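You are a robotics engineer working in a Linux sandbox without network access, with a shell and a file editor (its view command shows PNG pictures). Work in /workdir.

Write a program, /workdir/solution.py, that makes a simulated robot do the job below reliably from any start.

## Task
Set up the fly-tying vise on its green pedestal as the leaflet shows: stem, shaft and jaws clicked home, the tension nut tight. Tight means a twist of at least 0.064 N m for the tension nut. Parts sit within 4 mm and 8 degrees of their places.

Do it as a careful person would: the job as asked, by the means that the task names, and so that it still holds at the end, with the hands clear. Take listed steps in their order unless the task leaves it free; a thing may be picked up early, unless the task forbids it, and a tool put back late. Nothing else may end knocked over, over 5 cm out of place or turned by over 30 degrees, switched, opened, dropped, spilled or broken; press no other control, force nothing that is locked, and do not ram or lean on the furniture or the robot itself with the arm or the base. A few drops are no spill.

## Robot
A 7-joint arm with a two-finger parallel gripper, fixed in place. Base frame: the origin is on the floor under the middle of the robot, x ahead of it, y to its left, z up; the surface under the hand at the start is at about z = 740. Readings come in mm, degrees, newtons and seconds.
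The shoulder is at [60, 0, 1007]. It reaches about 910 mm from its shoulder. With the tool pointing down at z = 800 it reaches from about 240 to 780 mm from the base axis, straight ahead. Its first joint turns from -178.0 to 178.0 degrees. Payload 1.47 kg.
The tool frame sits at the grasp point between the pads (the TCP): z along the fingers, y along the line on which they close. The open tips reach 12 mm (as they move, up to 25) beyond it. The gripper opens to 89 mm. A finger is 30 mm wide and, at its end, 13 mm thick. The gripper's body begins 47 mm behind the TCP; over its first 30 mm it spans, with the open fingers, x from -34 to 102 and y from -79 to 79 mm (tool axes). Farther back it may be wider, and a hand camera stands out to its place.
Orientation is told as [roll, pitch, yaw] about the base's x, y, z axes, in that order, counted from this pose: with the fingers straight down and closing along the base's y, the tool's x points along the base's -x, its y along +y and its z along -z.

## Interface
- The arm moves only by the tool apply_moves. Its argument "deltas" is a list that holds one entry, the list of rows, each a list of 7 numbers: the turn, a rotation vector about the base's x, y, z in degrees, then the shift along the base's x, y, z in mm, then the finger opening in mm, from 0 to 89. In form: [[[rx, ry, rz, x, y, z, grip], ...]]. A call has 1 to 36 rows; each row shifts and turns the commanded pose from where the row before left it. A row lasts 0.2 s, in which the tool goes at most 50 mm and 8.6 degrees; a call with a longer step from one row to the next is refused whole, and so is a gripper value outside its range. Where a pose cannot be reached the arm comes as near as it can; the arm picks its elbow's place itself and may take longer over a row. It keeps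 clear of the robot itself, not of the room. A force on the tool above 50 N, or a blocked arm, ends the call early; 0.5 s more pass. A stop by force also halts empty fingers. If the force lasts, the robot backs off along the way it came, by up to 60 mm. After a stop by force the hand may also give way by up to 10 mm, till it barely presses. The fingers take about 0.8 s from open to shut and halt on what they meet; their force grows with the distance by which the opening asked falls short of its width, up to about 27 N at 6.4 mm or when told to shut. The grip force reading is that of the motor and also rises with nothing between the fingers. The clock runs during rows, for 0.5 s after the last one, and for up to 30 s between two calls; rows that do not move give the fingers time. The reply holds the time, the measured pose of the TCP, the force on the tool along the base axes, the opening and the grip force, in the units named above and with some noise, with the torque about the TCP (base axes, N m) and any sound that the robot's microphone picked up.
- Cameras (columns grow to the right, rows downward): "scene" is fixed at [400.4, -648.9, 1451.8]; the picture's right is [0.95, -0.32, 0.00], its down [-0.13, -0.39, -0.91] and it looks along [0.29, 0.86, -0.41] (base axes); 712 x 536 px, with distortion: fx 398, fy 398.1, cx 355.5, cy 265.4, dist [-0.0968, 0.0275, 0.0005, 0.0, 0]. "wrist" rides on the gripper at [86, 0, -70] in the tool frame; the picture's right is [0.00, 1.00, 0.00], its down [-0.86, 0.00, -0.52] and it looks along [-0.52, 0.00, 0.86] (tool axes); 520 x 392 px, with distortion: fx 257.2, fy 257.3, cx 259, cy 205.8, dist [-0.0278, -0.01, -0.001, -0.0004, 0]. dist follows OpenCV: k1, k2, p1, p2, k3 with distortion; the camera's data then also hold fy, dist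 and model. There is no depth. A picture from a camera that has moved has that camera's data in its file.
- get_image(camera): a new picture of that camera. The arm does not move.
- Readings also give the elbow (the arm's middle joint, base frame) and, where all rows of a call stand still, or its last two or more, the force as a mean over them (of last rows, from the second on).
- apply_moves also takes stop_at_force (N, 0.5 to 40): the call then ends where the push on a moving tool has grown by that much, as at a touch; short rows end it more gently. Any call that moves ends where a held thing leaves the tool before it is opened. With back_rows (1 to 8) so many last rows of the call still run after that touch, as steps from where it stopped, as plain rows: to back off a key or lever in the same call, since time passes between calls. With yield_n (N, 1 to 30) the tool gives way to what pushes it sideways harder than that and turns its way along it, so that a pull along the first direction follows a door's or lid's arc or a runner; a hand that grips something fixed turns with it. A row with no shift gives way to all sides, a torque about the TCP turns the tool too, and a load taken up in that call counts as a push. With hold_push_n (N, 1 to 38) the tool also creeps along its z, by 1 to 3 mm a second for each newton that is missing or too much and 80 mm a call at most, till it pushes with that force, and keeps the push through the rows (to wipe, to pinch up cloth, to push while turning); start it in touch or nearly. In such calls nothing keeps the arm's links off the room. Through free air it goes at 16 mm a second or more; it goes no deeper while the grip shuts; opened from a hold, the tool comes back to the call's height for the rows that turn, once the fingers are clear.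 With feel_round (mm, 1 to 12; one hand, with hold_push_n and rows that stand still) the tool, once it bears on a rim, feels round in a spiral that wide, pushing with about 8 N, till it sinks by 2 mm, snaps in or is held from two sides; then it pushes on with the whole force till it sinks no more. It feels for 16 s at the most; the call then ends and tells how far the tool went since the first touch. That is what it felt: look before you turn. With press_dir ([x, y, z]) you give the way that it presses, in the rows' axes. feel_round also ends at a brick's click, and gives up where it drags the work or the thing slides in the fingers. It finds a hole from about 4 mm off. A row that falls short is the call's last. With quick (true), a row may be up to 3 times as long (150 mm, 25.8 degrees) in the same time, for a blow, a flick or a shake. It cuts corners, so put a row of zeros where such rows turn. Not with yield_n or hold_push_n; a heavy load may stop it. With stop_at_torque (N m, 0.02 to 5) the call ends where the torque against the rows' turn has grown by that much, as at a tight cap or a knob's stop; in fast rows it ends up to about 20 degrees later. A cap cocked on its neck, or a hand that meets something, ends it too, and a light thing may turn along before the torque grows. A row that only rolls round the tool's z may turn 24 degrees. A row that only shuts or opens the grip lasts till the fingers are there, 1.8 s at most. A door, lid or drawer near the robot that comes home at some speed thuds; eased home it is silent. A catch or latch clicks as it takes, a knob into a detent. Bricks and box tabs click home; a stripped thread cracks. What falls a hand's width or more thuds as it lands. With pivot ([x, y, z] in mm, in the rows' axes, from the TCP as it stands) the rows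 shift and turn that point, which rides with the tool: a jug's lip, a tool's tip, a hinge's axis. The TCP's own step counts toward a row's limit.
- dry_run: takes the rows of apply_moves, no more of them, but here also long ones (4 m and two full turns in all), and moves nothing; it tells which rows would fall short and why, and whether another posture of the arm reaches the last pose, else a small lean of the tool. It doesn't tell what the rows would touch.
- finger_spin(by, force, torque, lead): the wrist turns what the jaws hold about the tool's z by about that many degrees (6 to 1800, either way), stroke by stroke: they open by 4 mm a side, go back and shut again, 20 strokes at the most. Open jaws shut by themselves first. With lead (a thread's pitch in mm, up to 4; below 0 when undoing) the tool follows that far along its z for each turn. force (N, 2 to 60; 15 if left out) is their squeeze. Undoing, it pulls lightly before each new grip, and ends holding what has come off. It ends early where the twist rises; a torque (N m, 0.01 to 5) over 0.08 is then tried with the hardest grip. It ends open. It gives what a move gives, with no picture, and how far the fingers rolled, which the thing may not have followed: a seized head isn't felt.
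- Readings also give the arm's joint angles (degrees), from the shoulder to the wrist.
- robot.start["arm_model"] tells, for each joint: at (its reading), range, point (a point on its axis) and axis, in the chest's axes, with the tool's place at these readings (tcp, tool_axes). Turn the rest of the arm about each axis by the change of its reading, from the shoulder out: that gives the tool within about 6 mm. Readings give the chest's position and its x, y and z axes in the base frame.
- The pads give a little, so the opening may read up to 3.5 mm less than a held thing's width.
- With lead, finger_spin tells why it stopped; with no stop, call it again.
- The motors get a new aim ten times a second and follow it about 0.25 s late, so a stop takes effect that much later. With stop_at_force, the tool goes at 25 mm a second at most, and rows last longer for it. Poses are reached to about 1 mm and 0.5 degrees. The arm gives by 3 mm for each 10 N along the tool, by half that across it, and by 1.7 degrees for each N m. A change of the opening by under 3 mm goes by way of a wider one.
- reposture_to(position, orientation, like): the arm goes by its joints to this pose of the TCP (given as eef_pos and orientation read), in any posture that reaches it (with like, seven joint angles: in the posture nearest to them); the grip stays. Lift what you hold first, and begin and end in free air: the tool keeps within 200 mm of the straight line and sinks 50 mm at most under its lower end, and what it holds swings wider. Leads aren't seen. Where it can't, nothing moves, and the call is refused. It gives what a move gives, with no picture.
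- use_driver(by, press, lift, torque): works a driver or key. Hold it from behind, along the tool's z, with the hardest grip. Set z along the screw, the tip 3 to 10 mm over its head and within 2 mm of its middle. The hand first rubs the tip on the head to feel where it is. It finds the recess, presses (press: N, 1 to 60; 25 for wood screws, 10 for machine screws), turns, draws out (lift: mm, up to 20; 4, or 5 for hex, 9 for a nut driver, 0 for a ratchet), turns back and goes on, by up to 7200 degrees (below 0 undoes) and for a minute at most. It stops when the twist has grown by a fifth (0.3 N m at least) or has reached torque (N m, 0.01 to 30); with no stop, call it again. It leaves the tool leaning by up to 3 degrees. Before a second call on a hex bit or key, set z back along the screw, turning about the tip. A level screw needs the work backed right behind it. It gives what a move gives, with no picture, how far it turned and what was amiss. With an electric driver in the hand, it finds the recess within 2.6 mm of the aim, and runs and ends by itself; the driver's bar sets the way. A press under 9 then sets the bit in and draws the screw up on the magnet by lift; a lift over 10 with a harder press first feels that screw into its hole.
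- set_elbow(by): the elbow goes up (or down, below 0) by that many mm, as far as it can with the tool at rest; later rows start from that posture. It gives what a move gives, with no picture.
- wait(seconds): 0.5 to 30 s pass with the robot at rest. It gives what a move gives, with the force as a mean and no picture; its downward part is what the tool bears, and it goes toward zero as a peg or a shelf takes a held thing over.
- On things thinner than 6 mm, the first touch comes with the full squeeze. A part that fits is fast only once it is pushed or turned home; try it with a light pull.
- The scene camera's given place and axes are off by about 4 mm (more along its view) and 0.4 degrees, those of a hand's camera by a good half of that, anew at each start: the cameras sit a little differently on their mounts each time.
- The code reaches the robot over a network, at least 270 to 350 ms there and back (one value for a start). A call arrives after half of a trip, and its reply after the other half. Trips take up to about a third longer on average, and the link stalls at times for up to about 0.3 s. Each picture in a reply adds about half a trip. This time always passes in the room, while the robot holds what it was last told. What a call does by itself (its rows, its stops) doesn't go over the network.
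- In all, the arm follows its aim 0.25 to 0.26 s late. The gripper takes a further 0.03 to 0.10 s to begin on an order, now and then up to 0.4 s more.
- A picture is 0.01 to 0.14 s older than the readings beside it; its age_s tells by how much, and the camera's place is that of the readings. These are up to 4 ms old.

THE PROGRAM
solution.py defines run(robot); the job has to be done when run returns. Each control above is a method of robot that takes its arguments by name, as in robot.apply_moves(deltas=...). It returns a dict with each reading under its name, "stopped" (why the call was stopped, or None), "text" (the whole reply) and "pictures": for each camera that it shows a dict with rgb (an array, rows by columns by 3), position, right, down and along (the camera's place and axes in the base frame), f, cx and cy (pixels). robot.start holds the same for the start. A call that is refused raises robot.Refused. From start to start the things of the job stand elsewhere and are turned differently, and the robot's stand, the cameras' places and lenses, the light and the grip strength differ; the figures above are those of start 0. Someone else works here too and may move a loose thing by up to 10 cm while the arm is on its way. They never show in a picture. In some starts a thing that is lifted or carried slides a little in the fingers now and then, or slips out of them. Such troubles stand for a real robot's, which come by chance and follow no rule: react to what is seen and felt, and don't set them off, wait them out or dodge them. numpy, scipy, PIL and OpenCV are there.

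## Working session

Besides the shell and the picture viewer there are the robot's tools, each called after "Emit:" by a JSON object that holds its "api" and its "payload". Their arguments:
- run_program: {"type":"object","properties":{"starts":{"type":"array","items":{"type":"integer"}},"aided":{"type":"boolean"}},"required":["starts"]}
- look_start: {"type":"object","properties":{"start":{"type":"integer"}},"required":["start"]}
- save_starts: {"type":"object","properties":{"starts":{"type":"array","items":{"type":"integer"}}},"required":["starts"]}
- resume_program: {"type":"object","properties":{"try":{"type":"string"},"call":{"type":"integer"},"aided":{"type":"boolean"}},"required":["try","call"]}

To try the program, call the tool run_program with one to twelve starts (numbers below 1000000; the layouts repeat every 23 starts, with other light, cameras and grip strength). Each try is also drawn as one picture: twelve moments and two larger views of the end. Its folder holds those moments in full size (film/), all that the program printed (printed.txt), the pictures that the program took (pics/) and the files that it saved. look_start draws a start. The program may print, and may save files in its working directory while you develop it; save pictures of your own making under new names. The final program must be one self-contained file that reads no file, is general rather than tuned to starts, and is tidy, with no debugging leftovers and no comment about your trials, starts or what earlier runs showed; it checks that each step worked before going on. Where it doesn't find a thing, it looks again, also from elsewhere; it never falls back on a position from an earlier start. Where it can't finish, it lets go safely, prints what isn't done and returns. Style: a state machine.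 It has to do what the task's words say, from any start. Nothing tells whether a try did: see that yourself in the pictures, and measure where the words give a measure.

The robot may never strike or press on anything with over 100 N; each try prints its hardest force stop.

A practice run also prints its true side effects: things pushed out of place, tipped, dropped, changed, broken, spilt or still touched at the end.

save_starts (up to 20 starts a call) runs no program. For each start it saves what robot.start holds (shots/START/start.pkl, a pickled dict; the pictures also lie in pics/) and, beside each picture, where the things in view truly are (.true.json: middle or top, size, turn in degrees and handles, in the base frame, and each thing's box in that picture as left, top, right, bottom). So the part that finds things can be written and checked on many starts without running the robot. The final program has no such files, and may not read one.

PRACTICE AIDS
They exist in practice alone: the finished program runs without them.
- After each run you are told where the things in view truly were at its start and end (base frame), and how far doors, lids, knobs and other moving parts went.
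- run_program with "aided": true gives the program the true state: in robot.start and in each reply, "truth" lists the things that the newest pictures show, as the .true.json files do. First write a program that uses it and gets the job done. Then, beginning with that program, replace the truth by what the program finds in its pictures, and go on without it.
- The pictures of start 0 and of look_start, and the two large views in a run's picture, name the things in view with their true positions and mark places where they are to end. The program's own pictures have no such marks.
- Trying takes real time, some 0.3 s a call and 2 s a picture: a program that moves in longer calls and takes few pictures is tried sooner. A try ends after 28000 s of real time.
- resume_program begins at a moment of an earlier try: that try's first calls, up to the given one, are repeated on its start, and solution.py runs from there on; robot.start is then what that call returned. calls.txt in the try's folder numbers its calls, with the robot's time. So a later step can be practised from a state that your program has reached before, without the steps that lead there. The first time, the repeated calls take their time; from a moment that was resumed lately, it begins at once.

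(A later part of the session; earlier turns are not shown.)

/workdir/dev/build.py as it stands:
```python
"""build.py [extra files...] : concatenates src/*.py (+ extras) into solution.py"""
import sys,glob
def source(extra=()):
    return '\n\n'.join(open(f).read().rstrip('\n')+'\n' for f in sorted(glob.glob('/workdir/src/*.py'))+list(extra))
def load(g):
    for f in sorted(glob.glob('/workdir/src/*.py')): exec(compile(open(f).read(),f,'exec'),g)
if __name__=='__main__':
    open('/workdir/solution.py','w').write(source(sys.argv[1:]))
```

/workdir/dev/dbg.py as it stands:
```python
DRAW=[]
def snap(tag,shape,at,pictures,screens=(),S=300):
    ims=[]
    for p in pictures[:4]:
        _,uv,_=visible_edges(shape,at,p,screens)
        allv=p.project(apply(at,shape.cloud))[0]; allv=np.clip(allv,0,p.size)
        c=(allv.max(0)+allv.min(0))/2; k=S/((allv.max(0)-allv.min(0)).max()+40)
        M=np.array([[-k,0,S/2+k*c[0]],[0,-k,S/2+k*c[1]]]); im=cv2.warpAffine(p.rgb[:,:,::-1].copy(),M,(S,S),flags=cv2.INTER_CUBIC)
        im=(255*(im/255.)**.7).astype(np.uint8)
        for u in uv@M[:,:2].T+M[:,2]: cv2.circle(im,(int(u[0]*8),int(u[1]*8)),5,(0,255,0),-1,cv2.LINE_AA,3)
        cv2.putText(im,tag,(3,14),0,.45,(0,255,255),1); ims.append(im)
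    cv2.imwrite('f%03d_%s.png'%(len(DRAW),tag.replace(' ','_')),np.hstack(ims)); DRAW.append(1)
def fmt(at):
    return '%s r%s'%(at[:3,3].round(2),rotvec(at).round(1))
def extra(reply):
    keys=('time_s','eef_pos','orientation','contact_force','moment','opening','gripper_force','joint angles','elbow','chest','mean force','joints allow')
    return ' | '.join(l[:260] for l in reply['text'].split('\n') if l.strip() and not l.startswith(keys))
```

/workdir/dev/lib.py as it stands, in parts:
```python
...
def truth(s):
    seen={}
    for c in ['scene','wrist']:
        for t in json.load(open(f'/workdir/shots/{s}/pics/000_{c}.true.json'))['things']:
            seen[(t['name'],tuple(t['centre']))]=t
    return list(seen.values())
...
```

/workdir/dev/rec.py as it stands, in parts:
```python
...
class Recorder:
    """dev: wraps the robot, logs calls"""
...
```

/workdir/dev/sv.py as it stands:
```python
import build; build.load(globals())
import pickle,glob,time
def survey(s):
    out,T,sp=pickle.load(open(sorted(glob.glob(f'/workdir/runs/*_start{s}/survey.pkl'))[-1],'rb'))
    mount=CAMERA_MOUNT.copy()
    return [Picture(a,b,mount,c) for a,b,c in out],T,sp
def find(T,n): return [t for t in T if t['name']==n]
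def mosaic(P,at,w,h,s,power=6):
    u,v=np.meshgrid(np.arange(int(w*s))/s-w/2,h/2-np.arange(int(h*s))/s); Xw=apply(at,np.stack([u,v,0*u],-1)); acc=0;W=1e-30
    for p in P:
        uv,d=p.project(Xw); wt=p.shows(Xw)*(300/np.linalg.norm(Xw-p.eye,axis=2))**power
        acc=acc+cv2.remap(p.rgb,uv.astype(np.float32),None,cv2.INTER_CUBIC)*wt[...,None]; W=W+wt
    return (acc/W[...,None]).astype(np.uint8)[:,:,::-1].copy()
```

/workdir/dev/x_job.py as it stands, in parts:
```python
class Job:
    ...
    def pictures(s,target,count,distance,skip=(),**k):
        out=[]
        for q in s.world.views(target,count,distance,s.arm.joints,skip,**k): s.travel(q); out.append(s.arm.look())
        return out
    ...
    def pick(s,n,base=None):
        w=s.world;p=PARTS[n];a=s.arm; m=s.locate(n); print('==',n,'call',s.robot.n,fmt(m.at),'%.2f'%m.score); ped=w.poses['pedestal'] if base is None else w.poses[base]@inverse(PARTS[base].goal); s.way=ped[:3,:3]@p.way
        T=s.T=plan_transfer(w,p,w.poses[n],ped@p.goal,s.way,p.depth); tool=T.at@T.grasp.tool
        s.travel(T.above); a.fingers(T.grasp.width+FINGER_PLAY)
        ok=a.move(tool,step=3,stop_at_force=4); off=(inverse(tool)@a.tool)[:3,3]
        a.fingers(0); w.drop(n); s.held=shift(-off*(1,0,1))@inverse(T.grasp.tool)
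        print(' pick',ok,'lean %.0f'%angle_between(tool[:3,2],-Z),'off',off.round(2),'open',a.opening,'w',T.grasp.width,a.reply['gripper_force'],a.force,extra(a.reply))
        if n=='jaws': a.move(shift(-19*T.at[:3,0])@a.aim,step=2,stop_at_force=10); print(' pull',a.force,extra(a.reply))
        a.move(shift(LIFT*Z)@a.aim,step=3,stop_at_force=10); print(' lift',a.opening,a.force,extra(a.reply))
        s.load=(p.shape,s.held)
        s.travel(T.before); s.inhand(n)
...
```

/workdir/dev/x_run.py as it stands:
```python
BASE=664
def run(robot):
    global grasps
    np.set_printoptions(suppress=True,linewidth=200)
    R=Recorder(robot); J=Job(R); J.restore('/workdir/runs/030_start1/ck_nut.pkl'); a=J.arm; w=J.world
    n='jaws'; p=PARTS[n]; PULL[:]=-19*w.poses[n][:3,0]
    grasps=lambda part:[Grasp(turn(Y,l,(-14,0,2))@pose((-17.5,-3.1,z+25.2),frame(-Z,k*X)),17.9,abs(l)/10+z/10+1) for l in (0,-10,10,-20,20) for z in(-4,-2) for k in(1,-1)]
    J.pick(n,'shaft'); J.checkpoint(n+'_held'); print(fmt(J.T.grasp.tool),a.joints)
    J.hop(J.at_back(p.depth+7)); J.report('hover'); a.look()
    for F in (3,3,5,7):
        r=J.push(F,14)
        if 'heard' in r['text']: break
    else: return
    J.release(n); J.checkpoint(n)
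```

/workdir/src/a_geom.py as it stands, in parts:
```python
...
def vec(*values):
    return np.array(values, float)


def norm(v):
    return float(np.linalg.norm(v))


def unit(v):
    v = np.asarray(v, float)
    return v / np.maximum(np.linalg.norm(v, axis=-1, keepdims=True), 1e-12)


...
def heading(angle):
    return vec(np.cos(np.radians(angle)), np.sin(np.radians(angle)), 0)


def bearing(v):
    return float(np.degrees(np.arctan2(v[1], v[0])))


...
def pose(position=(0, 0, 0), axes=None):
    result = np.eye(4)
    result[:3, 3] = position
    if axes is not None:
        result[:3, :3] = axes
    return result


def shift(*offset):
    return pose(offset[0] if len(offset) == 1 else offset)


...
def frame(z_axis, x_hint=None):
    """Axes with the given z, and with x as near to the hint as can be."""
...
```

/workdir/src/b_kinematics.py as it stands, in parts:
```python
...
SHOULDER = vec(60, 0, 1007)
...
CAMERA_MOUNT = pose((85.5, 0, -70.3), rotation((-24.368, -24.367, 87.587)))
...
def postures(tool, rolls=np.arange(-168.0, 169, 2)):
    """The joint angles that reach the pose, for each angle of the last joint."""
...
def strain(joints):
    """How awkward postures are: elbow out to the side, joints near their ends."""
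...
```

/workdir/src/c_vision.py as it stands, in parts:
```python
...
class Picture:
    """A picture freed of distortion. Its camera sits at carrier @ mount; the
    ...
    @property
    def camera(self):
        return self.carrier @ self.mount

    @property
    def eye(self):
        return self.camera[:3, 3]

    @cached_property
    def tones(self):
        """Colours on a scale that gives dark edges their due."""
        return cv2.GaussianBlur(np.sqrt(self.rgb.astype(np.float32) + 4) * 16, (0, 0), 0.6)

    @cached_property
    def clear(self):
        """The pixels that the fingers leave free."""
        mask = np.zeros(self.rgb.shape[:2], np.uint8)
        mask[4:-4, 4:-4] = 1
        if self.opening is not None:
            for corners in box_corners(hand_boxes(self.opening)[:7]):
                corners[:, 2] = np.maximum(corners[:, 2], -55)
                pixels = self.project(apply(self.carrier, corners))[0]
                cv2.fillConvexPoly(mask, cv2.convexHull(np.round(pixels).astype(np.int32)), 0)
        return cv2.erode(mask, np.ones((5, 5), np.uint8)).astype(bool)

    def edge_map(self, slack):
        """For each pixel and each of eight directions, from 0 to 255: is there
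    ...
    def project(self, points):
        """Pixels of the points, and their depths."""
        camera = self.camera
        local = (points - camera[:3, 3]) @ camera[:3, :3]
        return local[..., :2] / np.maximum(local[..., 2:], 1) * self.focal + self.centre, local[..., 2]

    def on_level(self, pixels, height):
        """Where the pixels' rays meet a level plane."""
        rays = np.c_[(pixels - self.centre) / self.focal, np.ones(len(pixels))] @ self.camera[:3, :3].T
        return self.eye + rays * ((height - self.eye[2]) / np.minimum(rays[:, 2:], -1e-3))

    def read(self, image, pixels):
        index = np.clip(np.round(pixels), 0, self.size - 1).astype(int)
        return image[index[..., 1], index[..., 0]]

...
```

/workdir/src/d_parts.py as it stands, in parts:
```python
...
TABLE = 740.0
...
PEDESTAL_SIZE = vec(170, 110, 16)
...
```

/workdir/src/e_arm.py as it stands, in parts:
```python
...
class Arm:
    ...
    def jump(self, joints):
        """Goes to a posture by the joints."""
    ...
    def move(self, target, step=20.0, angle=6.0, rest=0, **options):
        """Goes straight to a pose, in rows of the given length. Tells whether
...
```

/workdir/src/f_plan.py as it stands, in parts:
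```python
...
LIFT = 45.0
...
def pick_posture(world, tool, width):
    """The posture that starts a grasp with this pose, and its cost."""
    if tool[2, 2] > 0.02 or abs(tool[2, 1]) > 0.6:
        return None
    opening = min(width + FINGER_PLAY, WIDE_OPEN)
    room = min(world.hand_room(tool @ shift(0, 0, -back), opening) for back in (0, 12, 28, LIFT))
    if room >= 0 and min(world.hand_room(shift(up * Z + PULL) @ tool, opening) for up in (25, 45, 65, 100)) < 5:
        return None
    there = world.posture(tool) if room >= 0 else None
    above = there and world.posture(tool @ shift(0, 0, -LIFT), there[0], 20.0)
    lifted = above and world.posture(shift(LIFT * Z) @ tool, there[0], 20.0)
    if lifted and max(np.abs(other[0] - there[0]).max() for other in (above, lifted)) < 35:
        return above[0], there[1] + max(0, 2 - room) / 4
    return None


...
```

```bash
cd /workdir && sed -i 's/for up in (25, 45, 65, 100)) < 5:/for up in (15,)) < 0:/' src/f_plan.py && python - <<'E'
s=open('/workdir/dev/x_job.py').read()
i=s.rindex("    a.move(shift(LIFT*Z)@a.aim,step=3,stop_at_force=10)")
s=s[:i]+"    if n=='jaws': a.move(shift(16*Z)@a.aim,step=2,stop_at_force=5); print(a.force,extra(a.reply)); a.move(shift(90*unit((a.aim-w.poses['head'])[:3,3]*(1,1,0))+20*Z)@a.aim,step=4,stop_at_force=4); print(a.force,extra(a.reply))\n"+s[i:]
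open('/workdir/dev/x_job.py','w').write(s)
E
python dev/build.py dev/rec.py dev/dbg.py dev/x_w1.py dev/x_job.py dev/x_run.py
```

```text
(no output)
```

Emit:
{"api": "resume_program", "payload": {"try": "030_start1", "call": 664, "aided": true}}

```text
start 1: the program crashed; ended at 1434 s after 12 calls; force stops 0; side effects: none; picture: runs/033_start1/film.png
truly, at the start (base frame, mm): vise pedestal middle [545.0, 237.0, 759.0], turned -135.0 degrees; thread spool middle [175.0, 629.0, 754.0], turned -150.0 degrees; thread spool middle [109.0, 578.0, 754.0], turned -67.0 degrees; stacker cup middle [696.0, 139.0, 764.0], turned 168.0 degrees; stacker funnel middle [463.0, 118.0, 758.0], turned 6.0 degrees; stop collar middle [60.0, 395.0, 745.0], turned -35.0 degrees; bobbin cradle middle [341.0, 209.0, 784.0], turned -32.0 degrees; spacer sleeve middle [382.0, 302.0, 748.0], turned 158.0 degrees; sight plate arm middle [401.0, 468.0, 756.0], turned -174.0 degrees; sight plate middle [303.0, 535.0, 779.0], turned -46.0 degrees; vise head middle [647.0, 148.0, 769.0], turned -134.0 degrees; friction washer middle [687.0, -1.0, 750.0], turned 45.0 degrees; crank handle middle [632.0, -114.0, 752.0], turned 85.0 degrees; vise stem middle [243.0, 582.0, 824.0], turned -46.0 degrees; rotary shaft middle [740.0, 58.0, 770.0], turned -134.0 degrees; tension nut middle [597.0, 22.0, 761.0], turned -44.0 degrees
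truly, at the end (base frame, mm): vise pedestal middle [543.0, 238.0, 759.0], turned -104.0 degrees; thread spool middle [516.0, 267.0, 770.0], turned -163.0 degrees; thread spool middle [507.0, 229.0, 770.0], turned -94.0 degrees; stacker cup middle [527.0, 306.0, 772.0], turned -133.0 degrees; stacker funnel middle [528.0, 307.0, 782.0], turned 50.0 degrees; stop collar middle [549.0, 185.0, 821.0], turned -109.0 degrees; bobbin cradle middle [567.0, 253.0, 869.0], turned -104.0 degrees; spacer sleeve middle [549.0, 185.0, 849.0], turned 111.0 degrees; sight plate arm middle [581.0, 234.0, 864.0], turned -103.0 degrees; sight plate middle [615.0, 273.0, 891.0], turned -103.0 degrees; vise head middle [549.0, 186.0, 912.0], turned 167.0 degrees; crank handle middle [545.0, 163.0, 949.0], turned -13.0 degrees; vise stem middle [549.0, 185.0, 832.0], turned -103.0 degrees; rotary shaft middle [551.0, 193.0, 905.0], turned 167.0 degrees; tension nut middle [542.0, 153.0, 920.0], turned 169.0 degrees; vise jaw middle [623.0, 68.0, 768.0], turned -134.0 degrees
== jaws call 12 [636.63  59.73 756.58] r[  0.2  -1.5 -44.5] 0.64
Traceback (most recent call last):
  File "solution.py", line 1284, in run
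    J.pick(n,'shaft'); J.checkpoint(n+'_held'); print(fmt(J.T.grasp.tool),a.joints)
    ~~~~~~^^^^^^^^^^^
  File "solution.py", line 1260, in pick
    T=s.T=plan_transfer(w,p,w.poses[n],ped@p.goal,s.way,p.depth,allowed); tool=T.at@T.grasp.tool
                                                                               ^^^^
AttributeError: 'NoneType' object has no attribute 'at'
```

```bash
cd /workdir
cat > dev/t_green.py <<'E'
from sv import *
import json
ims=[]
for s in range(23):
    st=pickle.load(open(f'/workdir/shots/{s}/start.pkl','rb'))
    tr=None
    for f in glob.glob(f'/workdir/shots/{s}/**/*.true.json',recursive=True):
        j=json.load(open(f)); j=j if isinstance(j,list) else j.get('things',j)
        for t in j:
            if 'pedestal' in t['name']: tr=t
    out=[]
    for cam in ('scene','wrist'):
        p=Picture(st['pictures'][cam]); rgb=cv2.GaussianBlur(p.rgb.astype(np.float32),(0,0),1.5)
        r,g,b=np.moveaxis(rgb,2,0); m=((g>1.03*r)&(g>1.12*b)&(g>25)).astype(np.uint8)
        m=cv2.morphologyEx(m,cv2.MORPH_OPEN,np.ones((3,3)))
        n,lab,stats,cen=cv2.connectedComponentsWithStats(m)
        for k in range(1,n):
            if stats[k,4]<30: continue
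            v,u=np.nonzero(lab==k); P=p.on_level(np.c_[u,v],756); 
            c=np.median(P,0)
            if norm(c[:2])>1000: continue
            area=cv2.contourArea(cv2.convexHull(P[:,:2].astype(np.float32)))
            out.append((cam[0],int(area/187),int(norm(c[:2]-tr['centre'][:2]))))
        c=p.read(rgb,p.project(vec(*tr['centre'])[None]+(0,0,-3))[0])[0]
        if cam=='scene': col=c.round()
    print(s,'b %.0f'%bearing(vec(*tr['centre'])-SHOULDER),col,sorted(out,key=lambda o:-o[1])[:4])
E
cd dev; python t_green.py
```

```text
0 b 59 [ 89. 100.  78.] [('w', 100, 15), ('s', 92, 6)]
1 b 26 [111. 115.  87.] [('w', 92, 11), ('s', 56, 27)]
2 b -4 [80. 91. 78.] [('s', 76, 13), ('w', 7, 80), ('w', 0, 43)]
3 b 39 [ 99. 111.  87.] [('w', 94, 16), ('s', 88, 10), ('s', 12, 308), ('s', 0, 71)]
4 b 29 [66. 77. 56.] [('w', 90, 19), ('s', 88, 7), ('s', 1, 316)]
5 b 46 [86. 90. 69.] [('s', 89, 12), ('w', 22, 34), ('s', 1, 225), ('s', 1, 237)]
6 b 36 [95. 95. 67.] [('w', 99, 11), ('s', 3, 74), ('w', 0, 68)]
7 b 47 [71. 77. 50.] [('s', 71, 14), ('s', 1, 92)]
8 b 41 [63. 75. 54.] [('w', 90, 17), ('s', 75, 31), ('s', 8, 40)]
9 b 58 [137. 132. 100.] [('w', 26, 54)]
10 b -13 [64. 73. 50.] [('s', 100, 15), ('w', 92, 11), ('w', 0, 70), ('w', 0, 90)]
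11 b 42 [94. 94. 66.] [('w', 82, 7), ('s', 15, 60), ('s', 0, 365)]
12 b 34 [74. 85. 68.] [('s', 90, 18), ('w', 77, 17), ('s', 6, 981)]
13 b 31 [101. 100.  71.] [('w', 66, 21), ('s', 3, 83), ('s', 1, 44), ('w', 1, 79)]
14 b 34 [82. 83. 57.] [('w', 100, 16), ('s', 9, 69), ('s', 2, 27), ('s', 1, 88)]
15 b 41 [82. 94. 70.] [('s', 89, 9), ('w', 0, 47)]
16 b 24 [64. 78. 58.] [('w', 93, 8), ('s', 88, 30), ('w', 0, 64)]
17 b 54 [68. 78. 54.] [('s', 91, 21), ('w', 39, 58)]
18 b 48 [ 78. 107.  83.] [('s', 90, 7), ('w', 90, 22), ('s', 37, 298), ('s', 1, 211)]
19 b 54 [123. 118.  83.] [('w', 57, 20)]
20 b -1 [71. 83. 60.] [('s', 90, 26), ('w', 90, 17), ('w', 0, 70)]
21 b -2 [69. 78. 63.] [('s', 85, 10), ('w', 75, 14), ('w', 1, 91), ('w', 1, 64)]
22 b 48 [173. 148. 113.] [('w', 97, 18)]
```

```bash
cd /workdir && cat > src/g_find.py <<'E'
# ---------------------------------------------------------------------------
# Finding things in pictures.
# ---------------------------------------------------------------------------


def green_patch(pictures):
    """The middle of the largest green patch on the table, if one is large enough."""
    best = (0.2 * PEDESTAL_SIZE[0] * PEDESTAL_SIZE[1], None)
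    for picture in pictures:
        mask = cv2.morphologyEx(np.uint8(picture.greenness > 0.1), cv2.MORPH_OPEN, np.ones((3, 3)))
        count, labels = cv2.connectedComponents(mask)
        for label in np.flatnonzero(np.bincount(labels.ravel())[1:] > 150) + 1:
            points = picture.on_level(np.argwhere(labels == label)[:, ::-1], TABLE + PEDESTAL_SIZE[2])
            middle = np.median(points, 0)
            area = cv2.contourArea(cv2.convexHull(np.float32(points[:, :2])))
            if 250 < norm(middle[:2]) < 800 and best[0] < area < 2 * PEDESTAL_SIZE[0] * PEDESTAL_SIZE[1]:
                best = area, middle
    return best[1]
E
python - <<'E'
s=open('/workdir/src/c_vision.py').read()
s=s.replace('''    @cached_property
    def clear(self):''','''    @cached_property
    def logs(self):
        return np.log(cv2.GaussianBlur(self.rgb.astype(np.float32), (0, 0), 1.0) + 6)

    @property
    def greenness(self):
        """A measure that warm or cold light leaves alone."""
        return self.logs @ np.float32([-0.6, 1, -0.4])

    @cached_property
    def clear(self):''')
open('/workdir/src/c_vision.py','w').write(s)
E
cat > dev/t_green.py <<'E'
from sv import *
import json
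for s in range(23):
    st=pickle.load(open(f'/workdir/shots/{s}/start.pkl','rb'))
    for f in glob.glob(f'/workdir/shots/{s}/**/*.true.json',recursive=True):
        j=json.load(open(f)); j=j if isinstance(j,list) else j.get('things',j)
        for t in j:
            if 'pedestal' in t['name']: tr=t
    P=[Picture(st['pictures'][c]) for c in('scene','wrist')]
    print(s,[None if (g:=green_patch(q)) is None else int(norm(g[:2]-tr['centre'][:2])) for q in (P[:1],P[1:],P)],end='; ')
E
cd dev; python t_green.py
```

```text
0 [5, 13, 13]; 1 [3, 6, 6]; 2 [10, None, 10]; 3 [11, 11, 11]; 4 [7, 15, 7]; 5 [9, None, 9]; 6 [5, 11, 11]; 7 [6, None, 6]; 8 [22, 14, 14]; 9 [None, 55, 55]; 10 [9, 17, 9]; 11 [6, 7, 6]; 12 [18, 15, 18]; 13 [13, 13, 13]; 14 [3, 16, 16]; 15 [11, 41, 11]; 16 [29, 11, 29]; 17 [19, 55, 19]; 18 [11, 19, 11]; 19 [40, 7, 40]; 20 [966, 18, 966]; 21 [13, 21, 13]; 22 [None, 14, 14]; 
```

```bash
cd /workdir && cat > dev/x_survey.py <<'E'
BASE=0
def survey_pose(eye, back, tilt):
    h=heading(back); t=np.radians(tilt)
    axes=frame(-Z*np.cos(t)+h*np.sin(t),h)
    return pose(eye-axes@CAMERA_MOUNT[:3,3],axes)
def run(robot):
    R=Recorder(robot); arm=Arm(R)
    ped=[t for t in R.truth.values() if 'pedestal' in t['name']][0]
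    b=bearing(vec(*ped['centre'])-SHOULDER); hb=bearing(arm.tool[:3,3]-SHOULDER)
    sg=1 if hb<b else -1; out=[]
    for r,tilt,bs in ((375,12,(-45,-15,15,45)),(500,20,(44,22,0,-22,-44)),(590,37,(-42.5,-25.5,-8.5,8.5,25.5,42.5))):
        for k in bs:
            a=b+sg*k; T=survey_pose(vec(60,0,1025+tilt*.7)+r*heading(a),a,tilt); Q=postures(T); q=Q[(strain(Q)+np.abs(Q-arm.joints).max(1)/400).argmin()]
            try: arm.jump(q)
            except Setback as e: print(e,q); continue
            shot=R.get_image(camera='wrist')['pictures']['wrist']; out.append((shot,arm.tool,arm.opening))
    pickle.dump((out,list(R.truth.values()),robot.start['pictures']),open('survey.pkl','wb'))
E
python dev/build.py dev/rec.py dev/dbg.py dev/x_survey.py
```

```text
(no output)
```

Emit:
{"api": "run_program", "payload": {"starts": [12,13,14,15,16,17,18,19,20,21,22], "aided": true}}

```text
start 12: the program ran to its end; ended at 34 s after 30 calls; force stops 0; side effects: none; picture: runs/034_start12/film.png
truly, at the start (base frame, mm): vise pedestal middle [423.0, 247.0, 759.0], turned 103.0 degrees; thread spool middle [475.0, 484.0, 754.0], turned 125.0 degrees; thread spool middle [143.0, 620.0, 754.0], turned 36.0 degrees; stacker cup middle [684.0, -20.0, 764.0], turned 112.0 degrees; stacker funnel middle [573.0, 314.0, 758.0], turned 51.0 degrees; stop collar middle [511.0, 419.0, 745.0], turned -161.0 degrees; bobbin cradle middle [236.0, 431.0, 792.0], turned -48.0 degrees; spacer sleeve middle [481.0, 532.0, 748.0], turned -165.0 degrees; sight plate arm middle [278.0, 512.0, 759.0], turned 132.0 degrees; sight plate middle [310.0, 559.0, 779.0], turned -48.0 degrees; vise head middle [682.0, 227.0, 769.0], turned -131.0 degrees; friction washer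 middle [370.0, 110.0, 742.0], turned 111.0 degrees; crank handle middle [760.0, 43.0, 754.0], turned -176.0 degrees; vise stem middle [252.0, 608.0, 824.0], turned -48.0 degrees; rotary shaft middle [779.0, 142.0, 770.0], turned -131.0 degrees; tension nut middle [638.0, 99.0, 761.0], turned -41.0 degrees
truly, at the end (base frame, mm): vise pedestal middle [423.0, 247.0, 759.0], turned 103.0 degrees; stacker cup middle [684.0, -20.0, 764.0], turned 112.0 degrees; sight plate middle [310.0, 559.0, 779.0], turned -48.0 degrees; vise head middle [682.0, 227.0, 769.0], turned -131.0 degrees; friction washer middle [370.0, 110.0, 742.0], turned 111.0 degrees; crank handle middle [760.0, 43.0, 754.0], turned -176.0 degrees; rotary shaft middle [779.0, 142.0, 770.0], turned -131.0 degrees; tension nut middle [638.0, 99.0, 761.0], turned -41.0 degrees; vise jaw middle [663.0, 146.0, 768.0], turned -131.0 degrees; head parts board middle [691.0, 106.0, 764.0], turned -41.0 degrees

start 13: the program ran to its end; ended at 33 s after 30 calls; force stops 0; side effects: none; picture: runs/034_start13/film.png
truly, at the start (base frame, mm): vise pedestal middle [473.0, 247.0, 759.0], turned -60.0 degrees; thread spool middle [538.0, 530.0, 754.0], turned -3.0 degrees; thread spool middle [488.0, 617.0, 754.0], turned 65.0 degrees; stacker cup middle [654.0, 219.0, 756.0], turned -79.0 degrees; stacker funnel middle [561.0, 140.0, 758.0], turned -112.0 degrees; stop collar middle [320.0, 296.0, 753.0], turned -58.0 degrees; bobbin cradle middle [132.0, 535.0, 784.0], turned -87.0 degrees; spacer sleeve middle [207.0, 284.0, 747.0], turned 136.0 degrees; sight plate arm middle [607.0, 388.0, 751.0], turned -54.0 degrees; sight plate middle [340.0, 507.0, 779.0],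 turned -44.0 degrees; vise head middle [753.0, 162.0, 769.0], turned -144.0 degrees; friction washer middle [457.0, 101.0, 742.0], turned -71.0 degrees; crank handle middle [622.0, -53.0, 750.0], turned -80.0 degrees; vise stem middle [279.0, 552.0, 824.0], turned -44.0 degrees; rotary shaft middle [829.0, 57.0, 770.0], turned -144.0 degrees; tension nut middle [681.0, 48.0, 761.0], turned -54.0 degrees
truly, at the end (base frame, mm): vise pedestal middle [473.0, 247.0, 759.0], turned -60.0 degrees; thread spool middle [538.0, 530.0, 754.0], turned -3.0 degrees; thread spool middle [488.0, 617.0, 754.0], turned 65.0 degrees; stacker cup middle [654.0, 219.0, 756.0], turned -79.0 degrees; stacker funnel middle [561.0, 140.0, 758.0], turned -112.0 degrees; stop collar middle [320.0, 296.0, 753.0], turned -58.0 degrees; bobbin cradle middle [132.0, 535.0, 784.0], turned -87.0 degrees; spacer sleeve middle [207.0, 284.0, 747.0], turned 136.0 degrees; sight plate arm middle [607.0, 388.0, 751.0], turned -54.0 degrees; sight plate middle [340.0, 507.0, 779.0], turned -44.0 degrees; vise head middle [753.0, 162.0, 769.0], turned -144.0 degrees; friction washer middle [457.0, 101.0, 742.0], turned -71.0 degrees; crank handle middle [622.0, -53.0, 750.0], turned -80.0 degrees; vise stem middle [279.0, 552.0, 824.0], turned -44.0 degrees; rotary shaft middle [829.0, 57.0, 770.0], turned -144.0 degrees; tension nut middle [681.0, 48.0, 761.0], turned -54.0 degrees

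start 14: the program ran to its end; ended at 36 s after 30 calls; force stops 0; side effects: none; picture: runs/034_start14/film.png
truly, at the start (base frame, mm): vise pedestal middle [461.0, 275.0, 759.0], turned 35.0 degrees; thread spool middle [96.0, 614.0, 754.0], turned -120.0 degrees; thread spool middle [382.0, 379.0, 754.0], turned 15.0 degrees; stacker cup middle [515.0, 168.0, 756.0], turned 80.0 degrees; stacker funnel middle [572.0, -56.0, 758.0], turned -77.0 degrees; stop collar middle [312.0, 314.0, 745.0], turned -8.0 degrees; bobbin cradle middle [540.0, 485.0, 784.0], turned -56.0 degrees; spacer sleeve middle [38.0, 584.0, 748.0], turned 139.0 degrees; sight plate arm middle [201.0, 545.0, 759.0], turned -65.0 degrees; sight plate middle [310.0, 591.0, 779.0], turned -43.0 degrees; vise head middle [777.0, 214.0, 769.0], turned -147.0 degrees; friction washer middle [818.0, -26.0, 742.0], turned 44.0 degrees; crank handle middle [606.0, 108.0, 753.0], turned 82.0 degrees; vise stem middle [249.0, 635.0, 824.0], turned -43.0 degrees; rotary shaft middle [849.0, 106.0, 770.0], turned -147.0 degrees; tension nut middle [701.0, 103.0, 761.0], turned -57.0 degrees
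truly, at the end (base frame, mm): vise pedestal middle [461.0, 275.0, 759.0], turned 35.0 degrees; thread spool middle [96.0, 614.0, 754.0], turned -120.0 degrees; thread spool middle [382.0, 379.0, 754.0], turned 15.0 degrees; stacker cup middle [515.0, 168.0, 756.0], turned 80.0 degrees; stacker funnel middle [572.0, -56.0, 758.0], turned -77.0 degrees; stop collar middle [312.0, 314.0, 745.0], turned -8.0 degrees; bobbin cradle middle [540.0, 485.0, 784.0], turned -56.0 degrees; spacer sleeve middle [38.0, 584.0, 748.0], turned 139.0 degrees; sight plate arm middle [201.0, 545.0, 759.0], turned -65.0 degrees; sight plate middle [310.0, 591.0, 779.0], turned -43.0 degrees; vise head middle [777.0, 214.0, 769.0], turned -147.0 degrees; friction washer middle [818.0, -26.0, 742.0], turned 44.0 degrees; crank handle middle [606.0, 108.0, 753.0], turned 82.0 degrees; vise stem middle [249.0, 635.0, 824.0], turned -43.0 degrees; rotary shaft middle [849.0, 106.0, 770.0], turned -147.0 degrees; tension nut middle [701.0, 103.0, 761.0], turned -57.0 degrees

start 15: the program ran to its end; ended at 35 s after 30 calls; force stops 0; side effects: none; picture: runs/034_start15/film.png
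truly, at the start (base frame, mm): vise pedestal middle [457.0, 344.0, 759.0], turned -48.0 degrees; thread spool middle [550.0, 461.0, 754.0], turned 73.0 degrees; thread spool middle [154.0, 434.0, 754.0], turned -101.0 degrees; stacker cup middle [482.0, 179.0, 756.0], turned 110.0 degrees; stacker funnel middle [351.0, 197.0, 758.0], turned 70.0 degrees; stop collar middle [371.0, 446.0, 745.0], turned -31.0 degrees; bobbin cradle middle [378.0, 260.0, 784.0], turned 152.0 degrees; spacer sleeve middle [230.0, 351.0, 748.0], turned -134.0 degrees; sight plate arm middle [176.0, 750.0, 751.0], turned 163.0 degrees; sight plate middle [318.0, 643.0, 779.0], turned -45.0 degrees; vise head middle [726.0, 232.0, 769.0], turned -152.0 degrees; friction washer middle [570.0, 519.0, 742.0], turned -75.0 degrees; crank handle middle [746.0, -28.0, 746.0], turned -34.0 degrees; vise stem middle [258.0, 689.0, 824.0], turned -45.0 degrees; rotary shaft middle [787.0, 118.0, 770.0], turned -152.0 degrees; tension nut middle [640.0, 128.0, 761.0], turned -62.0 degrees
truly, at the end (base frame, mm): vise pedestal middle [457.0, 344.0, 759.0], turned -48.0 degrees; thread spool middle [550.0, 461.0, 754.0], turned 73.0 degrees; thread spool middle [154.0, 434.0, 754.0], turned -101.0 degrees; stacker cup middle [482.0, 179.0, 756.0], turned 110.0 degrees; stacker funnel middle [351.0, 197.0, 758.0], turned 70.0 degrees; stop collar middle [371.0, 446.0, 745.0], turned -31.0 degrees; bobbin cradle middle [378.0, 260.0, 784.0], turned 152.0 degrees; sight plate arm middle [176.0, 750.0, 751.0], turned 163.0 degrees; sight plate middle [318.0, 643.0, 779.0], turned -45.0 degrees; vise head middle [726.0, 232.0, 769.0], turned -152.0 degrees; friction washer middle [570.0, 519.0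, 742.0], turned -75.0 degrees; crank handle middle [746.0, -28.0, 746.0], turned -34.0 degrees; vise stem middle [258.0, 689.0, 824.0], turned -45.0 degrees; rotary shaft middle [787.0, 118.0, 770.0], turned -152.0 degrees; tension nut middle [640.0, 128.0, 761.0], turned -62.0 degrees; vise jaw middle [680.0, 163.0, 768.0], turned -152.0 degrees

start 16: the program ran to its end; ended at 36 s after 30 calls; force stops 0; side effects: none; picture: runs/034_start16/film.png
truly, at the start (base frame, mm): vise pedestal middle [467.0, 185.0, 759.0], turned -56.0 degrees; thread spool middle [542.0, 379.0, 754.0], turned 68.0 degrees; thread spool middle [220.0, 565.0, 762.0], turned 142.0 degrees; stacker cup middle [777.0, 251.0, 756.0], turned -169.0 degrees; stacker funnel middle [576.0, 98.0, 758.0], turned -129.0 degrees; stop collar middle [302.0, 480.0, 753.0], turned -8.0 degrees; bobbin cradle middle [621.0, 329.0, 784.0], turned -156.0 degrees; spacer sleeve middle [277.0, 258.0, 748.0], turned 148.0 degrees; sight plate arm middle [502.0, 458.0, 751.0], turned -118.0 degrees; sight plate middle [312.0, 546.0, 779.0], turned -48.0 degrees; vise head middle [752.0, 149.0, 769.0], turned -140.0 degrees; crank handle middle [694.0, -110.0, 750.0], turned 75.0 degrees; vise stem middle [254.0, 595.0, 824.0], turned -48.0 degrees; rotary shaft middle [836.0, 50.0, 770.0], turned -140.0 degrees; tension nut middle [690.0, 29.0, 761.0], turned -50.0 degrees; vise jaw middle [721.0, 71.0, 768.0], turned -140.0 degrees
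truly, at the end (base frame, mm): vise pedestal middle [467.0, 185.0, 759.0], turned -56.0 degrees; thread spool middle [542.0, 379.0, 754.0], turned 68.0 degrees; thread spool middle [220.0, 565.0, 762.0], turned 142.0 degrees; stacker cup middle [777.0, 251.0, 756.0], turned -169.0 degrees; stacker funnel middle [576.0, 98.0, 758.0], turned -129.0 degrees; stop collar middle [302.0, 480.0, 753.0], turned -8.0 degrees; bobbin cradle middle [621.0, 329.0, 784.0], turned -156.0 degrees; spacer sleeve middle [277.0, 258.0, 748.0], turned 148.0 degrees; sight plate arm middle [502.0, 458.0, 751.0], turned -118.0 degrees; sight plate middle [312.0, 546.0, 779.0], turned -48.0 degrees; vise head middle [752.0, 149.0, 769.0], turned -140.0 degrees; friction washer middle [904.0, -27.0, 742.0], turned 148.0 degrees; crank handle middle [694.0, -110.0, 750.0], turned 75.0 degrees; vise stem middle [254.0, 595.0, 824.0], turned -48.0 degrees; rotary shaft middle [836.0, 50.0, 770.0], turned -140.0 degrees; tension nut middle [690.0, 29.0, 761.0], turned -50.0 degrees

start 17: the program ran to its end; ended at 34 s after 30 calls; force stops 0; side effects: none; picture: runs/034_start17/film.png
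truly, at the start (base frame, mm): vise pedestal middle [382.0, 451.0, 759.0], turned -105.0 degrees; thread spool middle [276.0, 354.0, 754.0], turned -146.0 degrees; thread spool middle [248.0, 771.0, 754.0], turned -46.0 degrees; stacker cup middle [309.0, 308.0, 756.0], turned -60.0 degrees; stacker funnel middle [291.0, 238.0, 758.0], turned 82.0 degrees; stop collar middle [224.0, 462.0, 750.0], turned 89.0 degrees; bobbin cradle middle [492.0, 350.0, 784.0], turned -145.0 degrees; spacer sleeve middle [222.0, 399.0, 748.0], turned 68.0 degrees; sight plate arm middle [101.0, 634.0, 759.0], turned 148.0 degrees; sight plate middle [205.0, 674.0, 779.0], turned -40.0 degrees; vise head middle [586.0, 289.0, 769.0], turned -137.0 degrees; friction washer middle [647.0, 326.0, 742.0], turned -170.0 degrees; crank handle middle [380.0, 117.0, 746.0], turned 52.0 degrees; vise stem middle [141.0, 714.0, 824.0], turned -40.0 degrees; rotary shaft middle [673.0, 194.0, 770.0], turned -137.0 degrees; tension nut middle [528.0, 167.0, 761.0], turned -47.0 degrees
truly, at the end (base frame, mm): vise pedestal middle [382.0, 451.0, 759.0], turned -105.0 degrees; thread spool middle [276.0, 354.0, 754.0], turned -146.0 degrees; thread spool middle [248.0, 771.0, 754.0], turned -46.0 degrees; stacker cup middle [309.0, 308.0, 756.0], turned -60.0 degrees; stacker funnel middle [291.0, 238.0, 758.0], turned 82.0 degrees; stop collar middle [224.0, 462.0, 750.0], turned 89.0 degrees; bobbin cradle middle [492.0, 350.0, 784.0], turned -145.0 degrees; spacer sleeve middle [222.0, 399.0, 748.0], turned 68.0 degrees; sight plate arm middle [101.0, 634.0, 759.0], turned 148.0 degrees; sight plate middle [205.0, 674.0, 779.0], turned -40.0 degrees; vise head middle [586.0, 289.0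, 769.0], turned -137.0 degrees; friction washer middle [647.0, 326.0, 742.0], turned -170.0 degrees; crank handle middle [380.0, 117.0, 746.0], turned 52.0 degrees; vise stem middle [141.0, 714.0, 824.0], turned -40.0 degrees; rotary shaft middle [673.0, 194.0, 770.0], turned -137.0 degrees; tension nut middle [528.0, 167.0, 761.0], turned -47.0 degrees

start 18: the program ran to its end; ended at 35 s after 30 calls; force stops 0; side effects: none; picture: runs/034_start18/film.png
truly, at the start (base frame, mm): vise pedestal middle [436.0, 422.0, 759.0], turned -138.0 degrees; thread spool middle [247.0, 277.0, 754.0], turned 96.0 degrees; thread spool middle [372.0, 519.0, 754.0], turned 91.0 degrees; stacker cup middle [341.0, 235.0, 756.0], turned -121.0 degrees; stacker funnel middle [395.0, 176.0, 758.0], turned 20.0 degrees; stop collar middle [300.0, 333.0, 745.0], turned -42.0 degrees; bobbin cradle middle [263.0, 761.0, 784.0], turned 158.0 degrees; spacer sleeve middle [380.0, 292.0, 748.0], turned -121.0 degrees; sight plate arm middle [255.0, 526.0, 759.0], turned -52.0 degrees; sight plate middle [241.0, 641.0, 779.0], turned -47.0 degrees; vise head middle [672.0, 251.0, 769.0], turned -152.0 degrees; friction washer middle [263.0, 392.0, 742.0], turned -157.0 degrees; crank handle middle [600.0, 297.0, 746.0], turned 166.0 degrees; vise stem middle [182.0, 689.0, 824.0], turned -47.0 degrees; rotary shaft middle [733.0, 137.0, 770.0], turned -152.0 degrees; tension nut middle [586.0, 147.0, 761.0], turned -62.0 degrees
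truly, at the end (base frame, mm): vise pedestal middle [436.0, 422.0, 759.0], turned -138.0 degrees; thread spool middle [247.0, 277.0, 754.0], turned 96.0 degrees; thread spool middle [372.0, 519.0, 754.0], turned 91.0 degrees; stacker cup middle [341.0, 235.0, 756.0], turned -121.0 degrees; stacker funnel middle [395.0, 176.0, 758.0], turned 20.0 degrees; stop collar middle [300.0, 333.0, 745.0], turned -42.0 degrees; bobbin cradle middle [263.0, 761.0, 784.0], turned 158.0 degrees; spacer sleeve middle [380.0, 292.0, 748.0], turned -121.0 degrees; sight plate arm middle [255.0, 526.0, 759.0], turned -52.0 degrees; sight plate middle [241.0, 641.0, 779.0], turned -47.0 degrees; vise head middle [672.0, 251.0, 769.0], turned -152.0 degrees; friction washer middle [263.0, 392.0, 742.0], turned -157.0 degrees; crank handle middle [600.0, 297.0, 746.0], turned 166.0 degrees; vise stem middle [182.0, 689.0, 824.0], turned -47.0 degrees; rotary shaft middle [733.0, 137.0, 770.0], turned -152.0 degrees; tension nut middle [586.0, 147.0, 761.0], turned -62.0 degrees

start 19: the program ran to its end; ended at 37 s after 30 calls; force stops 0; side effects: none; picture: runs/034_start19/film.png
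truly, at the start (base frame, mm): vise pedestal middle [299.0, 333.0, 759.0], turned 134.0 degrees; thread spool middle [498.0, 443.0, 754.0], turned -43.0 degrees; thread spool middle [59.0, 568.0, 762.0], turned -154.0 degrees; stacker cup middle [507.0, 163.0, 764.0], turned 40.0 degrees; stacker funnel middle [321.0, 179.0, 758.0], turned 95.0 degrees; stop collar middle [337.0, 657.0, 745.0], turned -149.0 degrees; bobbin cradle middle [118.0, 720.0, 784.0], turned -135.0 degrees; spacer sleeve middle [201.0, 271.0, 748.0], turned 54.0 degrees; sight plate arm middle [119.0, 492.0, 759.0], turned 134.0 degrees; sight plate middle [212.0, 608.0, 779.0], turned -45.0 degrees; vise head middle [532.0, 332.0, 769.0], turned -137.0 degrees; friction washer middle [625.0, 290.0, 750.0], turned -76.0 degrees; crank handle middle [416.0, 39.0, 746.0], turned -112.0 degrees; vise stem middle [152.0, 654.0, 824.0], turned -45.0 degrees; rotary shaft middle [620.0, 238.0, 770.0], turned -137.0 degrees; tension nut middle [475.0, 210.0, 761.0], turned -47.0 degrees
truly, at the end (base frame, mm): vise pedestal middle [299.0, 333.0, 759.0], turned 134.0 degrees; thread spool middle [498.0, 443.0, 754.0], turned -43.0 degrees; thread spool middle [59.0, 568.0, 762.0], turned -154.0 degrees; stacker cup middle [507.0, 163.0, 764.0], turned 40.0 degrees; stacker funnel middle [321.0, 179.0, 758.0], turned 95.0 degrees; stop collar middle [337.0, 657.0, 745.0], turned -149.0 degrees; bobbin cradle middle [118.0, 720.0, 784.0], turned -135.0 degrees; spacer sleeve middle [201.0, 271.0, 748.0], turned 54.0 degrees; sight plate arm middle [119.0, 492.0, 759.0], turned 134.0 degrees; sight plate middle [212.0, 608.0, 779.0], turned -45.0 degrees; vise head middle [532.0, 332.0,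 769.0], turned -137.0 degrees; friction washer middle [625.0, 290.0, 750.0], turned -76.0 degrees; crank handle middle [416.0, 39.0, 746.0], turned -112.0 degrees; vise stem middle [152.0, 654.0, 824.0], turned -45.0 degrees; rotary shaft middle [620.0, 238.0, 770.0], turned -137.0 degrees; tension nut middle [475.0, 210.0, 761.0], turned -47.0 degrees

start 20: the program ran to its end; ended at 33 s after 30 calls; force stops 0; side effects: none; picture: runs/034_start20/film.png
truly, at the start (base frame, mm): vise pedestal middle [520.0, -8.0, 759.0], turned 0.0 degrees; thread spool middle [489.0, 131.0, 750.0], turned 170.0 degrees; thread spool middle [275.0, 94.0, 754.0], turned 90.0 degrees; stacker cup middle [409.0, -118.0, 756.0], turned -135.0 degrees; stacker funnel middle [470.0, -178.0, 758.0], turned -119.0 degrees; stop collar middle [335.0, 97.0, 745.0], turned -68.0 degrees; bobbin cradle middle [339.0, -64.0, 784.0], turned 95.0 degrees; spacer sleeve middle [624.0, 187.0, 748.0], turned 64.0 degrees; sight plate arm middle [413.0, 347.0, 759.0], turned -86.0 degrees; sight plate middle [479.0, 299.0, 779.0], turned -88.0 degrees; vise head middle [534.0, -274.0, 769.0], turned 177.0 degrees; friction washer middle [283.0, -414.0, 742.0], turned 116.0 degrees; crank handle middle [376.0, -180.0, 746.0], turned 86.0 degrees; vise stem middle [466.0, 373.0, 824.0], turned -88.0 degrees; rotary shaft middle [527.0, -403.0, 770.0], turned 177.0 degrees; tension nut middle [406.0, -319.0, 761.0], turned -93.0 degrees
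truly, at the end (base frame, mm): vise pedestal middle [520.0, -8.0, 759.0], turned 0.0 degrees; thread spool middle [489.0, 131.0, 750.0], turned 170.0 degrees; thread spool middle [275.0, 94.0, 754.0], turned 90.0 degrees; stacker cup middle [409.0, -118.0, 756.0], turned -135.0 degrees; stacker funnel middle [470.0, -178.0, 758.0], turned -119.0 degrees; stop collar middle [335.0, 97.0, 745.0], turned -68.0 degrees; bobbin cradle middle [339.0, -64.0, 784.0], turned 95.0 degrees; spacer sleeve middle [624.0, 187.0, 748.0], turned 64.0 degrees; sight plate arm middle [413.0, 347.0, 759.0], turned -86.0 degrees; sight plate middle [479.0, 299.0, 779.0], turned -88.0 degrees; vise head middle [534.0, -274.0, 769.0], turned 177.0 degrees; crank handle middle [376.0, -180.0, 746.0], turned 86.0 degrees; vise stem middle [466.0, 373.0, 824.0], turned -88.0 degrees; rotary shaft middle [527.0, -403.0, 770.0], turned 177.0 degrees; tension nut middle [406.0, -319.0, 761.0], turned -93.0 degrees; vise jaw middle [458.0, -309.0, 768.0], turned 177.0 degrees

start 21: the program ran to its end; ended at 35 s after 30 calls; force stops 0; side effects: none; picture: runs/034_start21/film.png
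truly, at the start (base frame, mm): vise pedestal middle [555.0, -14.0, 759.0], turned 161.0 degrees; thread spool middle [631.0, 133.0, 754.0], turned 176.0 degrees; thread spool middle [505.0, 324.0, 762.0], turned -177.0 degrees; stacker cup middle [417.0, 34.0, 756.0], turned 169.0 degrees; stacker funnel middle [356.0, 32.0, 758.0], turned 74.0 degrees; stop collar middle [608.0, 424.0, 745.0], turned -66.0 degrees; bobbin cradle middle [344.0, 466.0, 784.0], turned -116.0 degrees; spacer sleeve middle [326.0, 177.0, 748.0], turned -97.0 degrees; sight plate arm middle [479.0, 205.0, 759.0], turned 177.0 degrees; sight plate middle [580.0, 280.0, 779.0], turned -90.0 degrees; vise head middle [618.0, -181.0, 769.0], turned 173.0 degrees; friction washer middle [469.0, -460.0, 742.0], turned 175.0 degrees; crank handle middle [407.0, -357.0, 752.0], turned -6.0 degrees; vise stem middle [570.0, 355.0, 824.0], turned -90.0 degrees; rotary shaft middle [603.0, -309.0, 770.0], turned 173.0 degrees; tension nut middle [488.0, -216.0, 761.0], turned -97.0 degrees
truly, at the end (base frame, mm): vise pedestal middle [555.0, -14.0, 759.0], turned 161.0 degrees; thread spool middle [631.0, 133.0, 754.0], turned 176.0 degrees; thread spool middle [505.0, 324.0, 762.0], turned -177.0 degrees; stop collar middle [608.0, 424.0, 745.0], turned -66.0 degrees; bobbin cradle middle [344.0, 466.0, 784.0], turned -116.0 degrees; spacer sleeve middle [326.0, 177.0, 748.0], turned -97.0 degrees; sight plate arm middle [479.0, 205.0, 759.0], turned 177.0 degrees; sight plate middle [580.0, 280.0, 779.0], turned -90.0 degrees; vise head middle [618.0, -181.0, 769.0], turned 173.0 degrees; vise stem middle [570.0, 355.0, 824.0], turned -90.0 degrees; rotary shaft middle [603.0, -309.0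, 770.0], turned 173.0 degrees; stem parts board middle [475.0, 260.0, 754.0], turned -90.0 degrees

start 22: the program ran to its end; ended at 33 s after 30 calls; force stops 0; side effects: none; picture: runs/034_start22/film.png
truly, at the start (base frame, mm): vise pedestal middle [373.0, 350.0, 759.0], turned -131.0 degrees; thread spool middle [130.0, 450.0, 754.0], turned 13.0 degrees; thread spool middle [191.0, 360.0, 754.0], turned 142.0 degrees; stacker cup middle [721.0, 271.0, 764.0], turned 145.0 degrees; stacker funnel middle [543.0, 302.0, 749.0], turned -160.0 degrees; stop collar middle [75.0, 608.0, 745.0], turned -137.0 degrees; bobbin cradle middle [280.0, 512.0, 792.0], turned -47.0 degrees; spacer sleeve middle [492.0, 424.0, 748.0], turned 50.0 degrees; sight plate arm middle [335.0, 579.0, 759.0], turned 137.0 degrees; sight plate middle [351.0, 641.0, 779.0], turned -47.0 degrees; vise head middle [680.0, 255.0, 769.0], turned -132.0 degrees; friction washer middle [574.0, -9.0, 742.0], turned 123.0 degrees; crank handle middle [521.0, 263.0, 746.0], turned -12.0 degrees; vise stem middle [292.0, 689.0, 824.0], turned -47.0 degrees; rotary shaft middle [776.0, 168.0, 770.0], turned -132.0 degrees; tension nut middle [634.0, 128.0, 761.0], turned -42.0 degrees
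truly, at the end (base frame, mm): vise pedestal middle [373.0, 350.0, 759.0], turned -131.0 degrees; thread spool middle [130.0, 450.0, 754.0], turned 13.0 degrees; thread spool middle [191.0, 360.0, 754.0], turned 142.0 degrees; stacker cup middle [721.0, 271.0, 764.0], turned 145.0 degrees; stacker funnel middle [543.0, 302.0, 749.0], turned -160.0 degrees; stop collar middle [75.0, 608.0, 745.0], turned -137.0 degrees; bobbin cradle middle [280.0, 512.0, 792.0], turned -47.0 degrees; spacer sleeve middle [492.0, 424.0, 748.0], turned 50.0 degrees; sight plate arm middle [335.0, 579.0, 759.0], turned 137.0 degrees; sight plate middle [351.0, 641.0, 779.0], turned -47.0 degrees; vise head middle [680.0, 255.0, 769.0], turned -132.0 degrees; friction washer middle [574.0, -9.0, 742.0], turned 123.0 degrees; crank handle middle [521.0, 263.0, 746.0], turned -12.0 degrees; vise stem middle [292.0, 689.0, 824.0], turned -47.0 degrees; rotary shaft middle [776.0, 168.0, 770.0], turned -132.0 degrees; tension nut middle [634.0, 128.0, 761.0], turned -42.0 degrees
```

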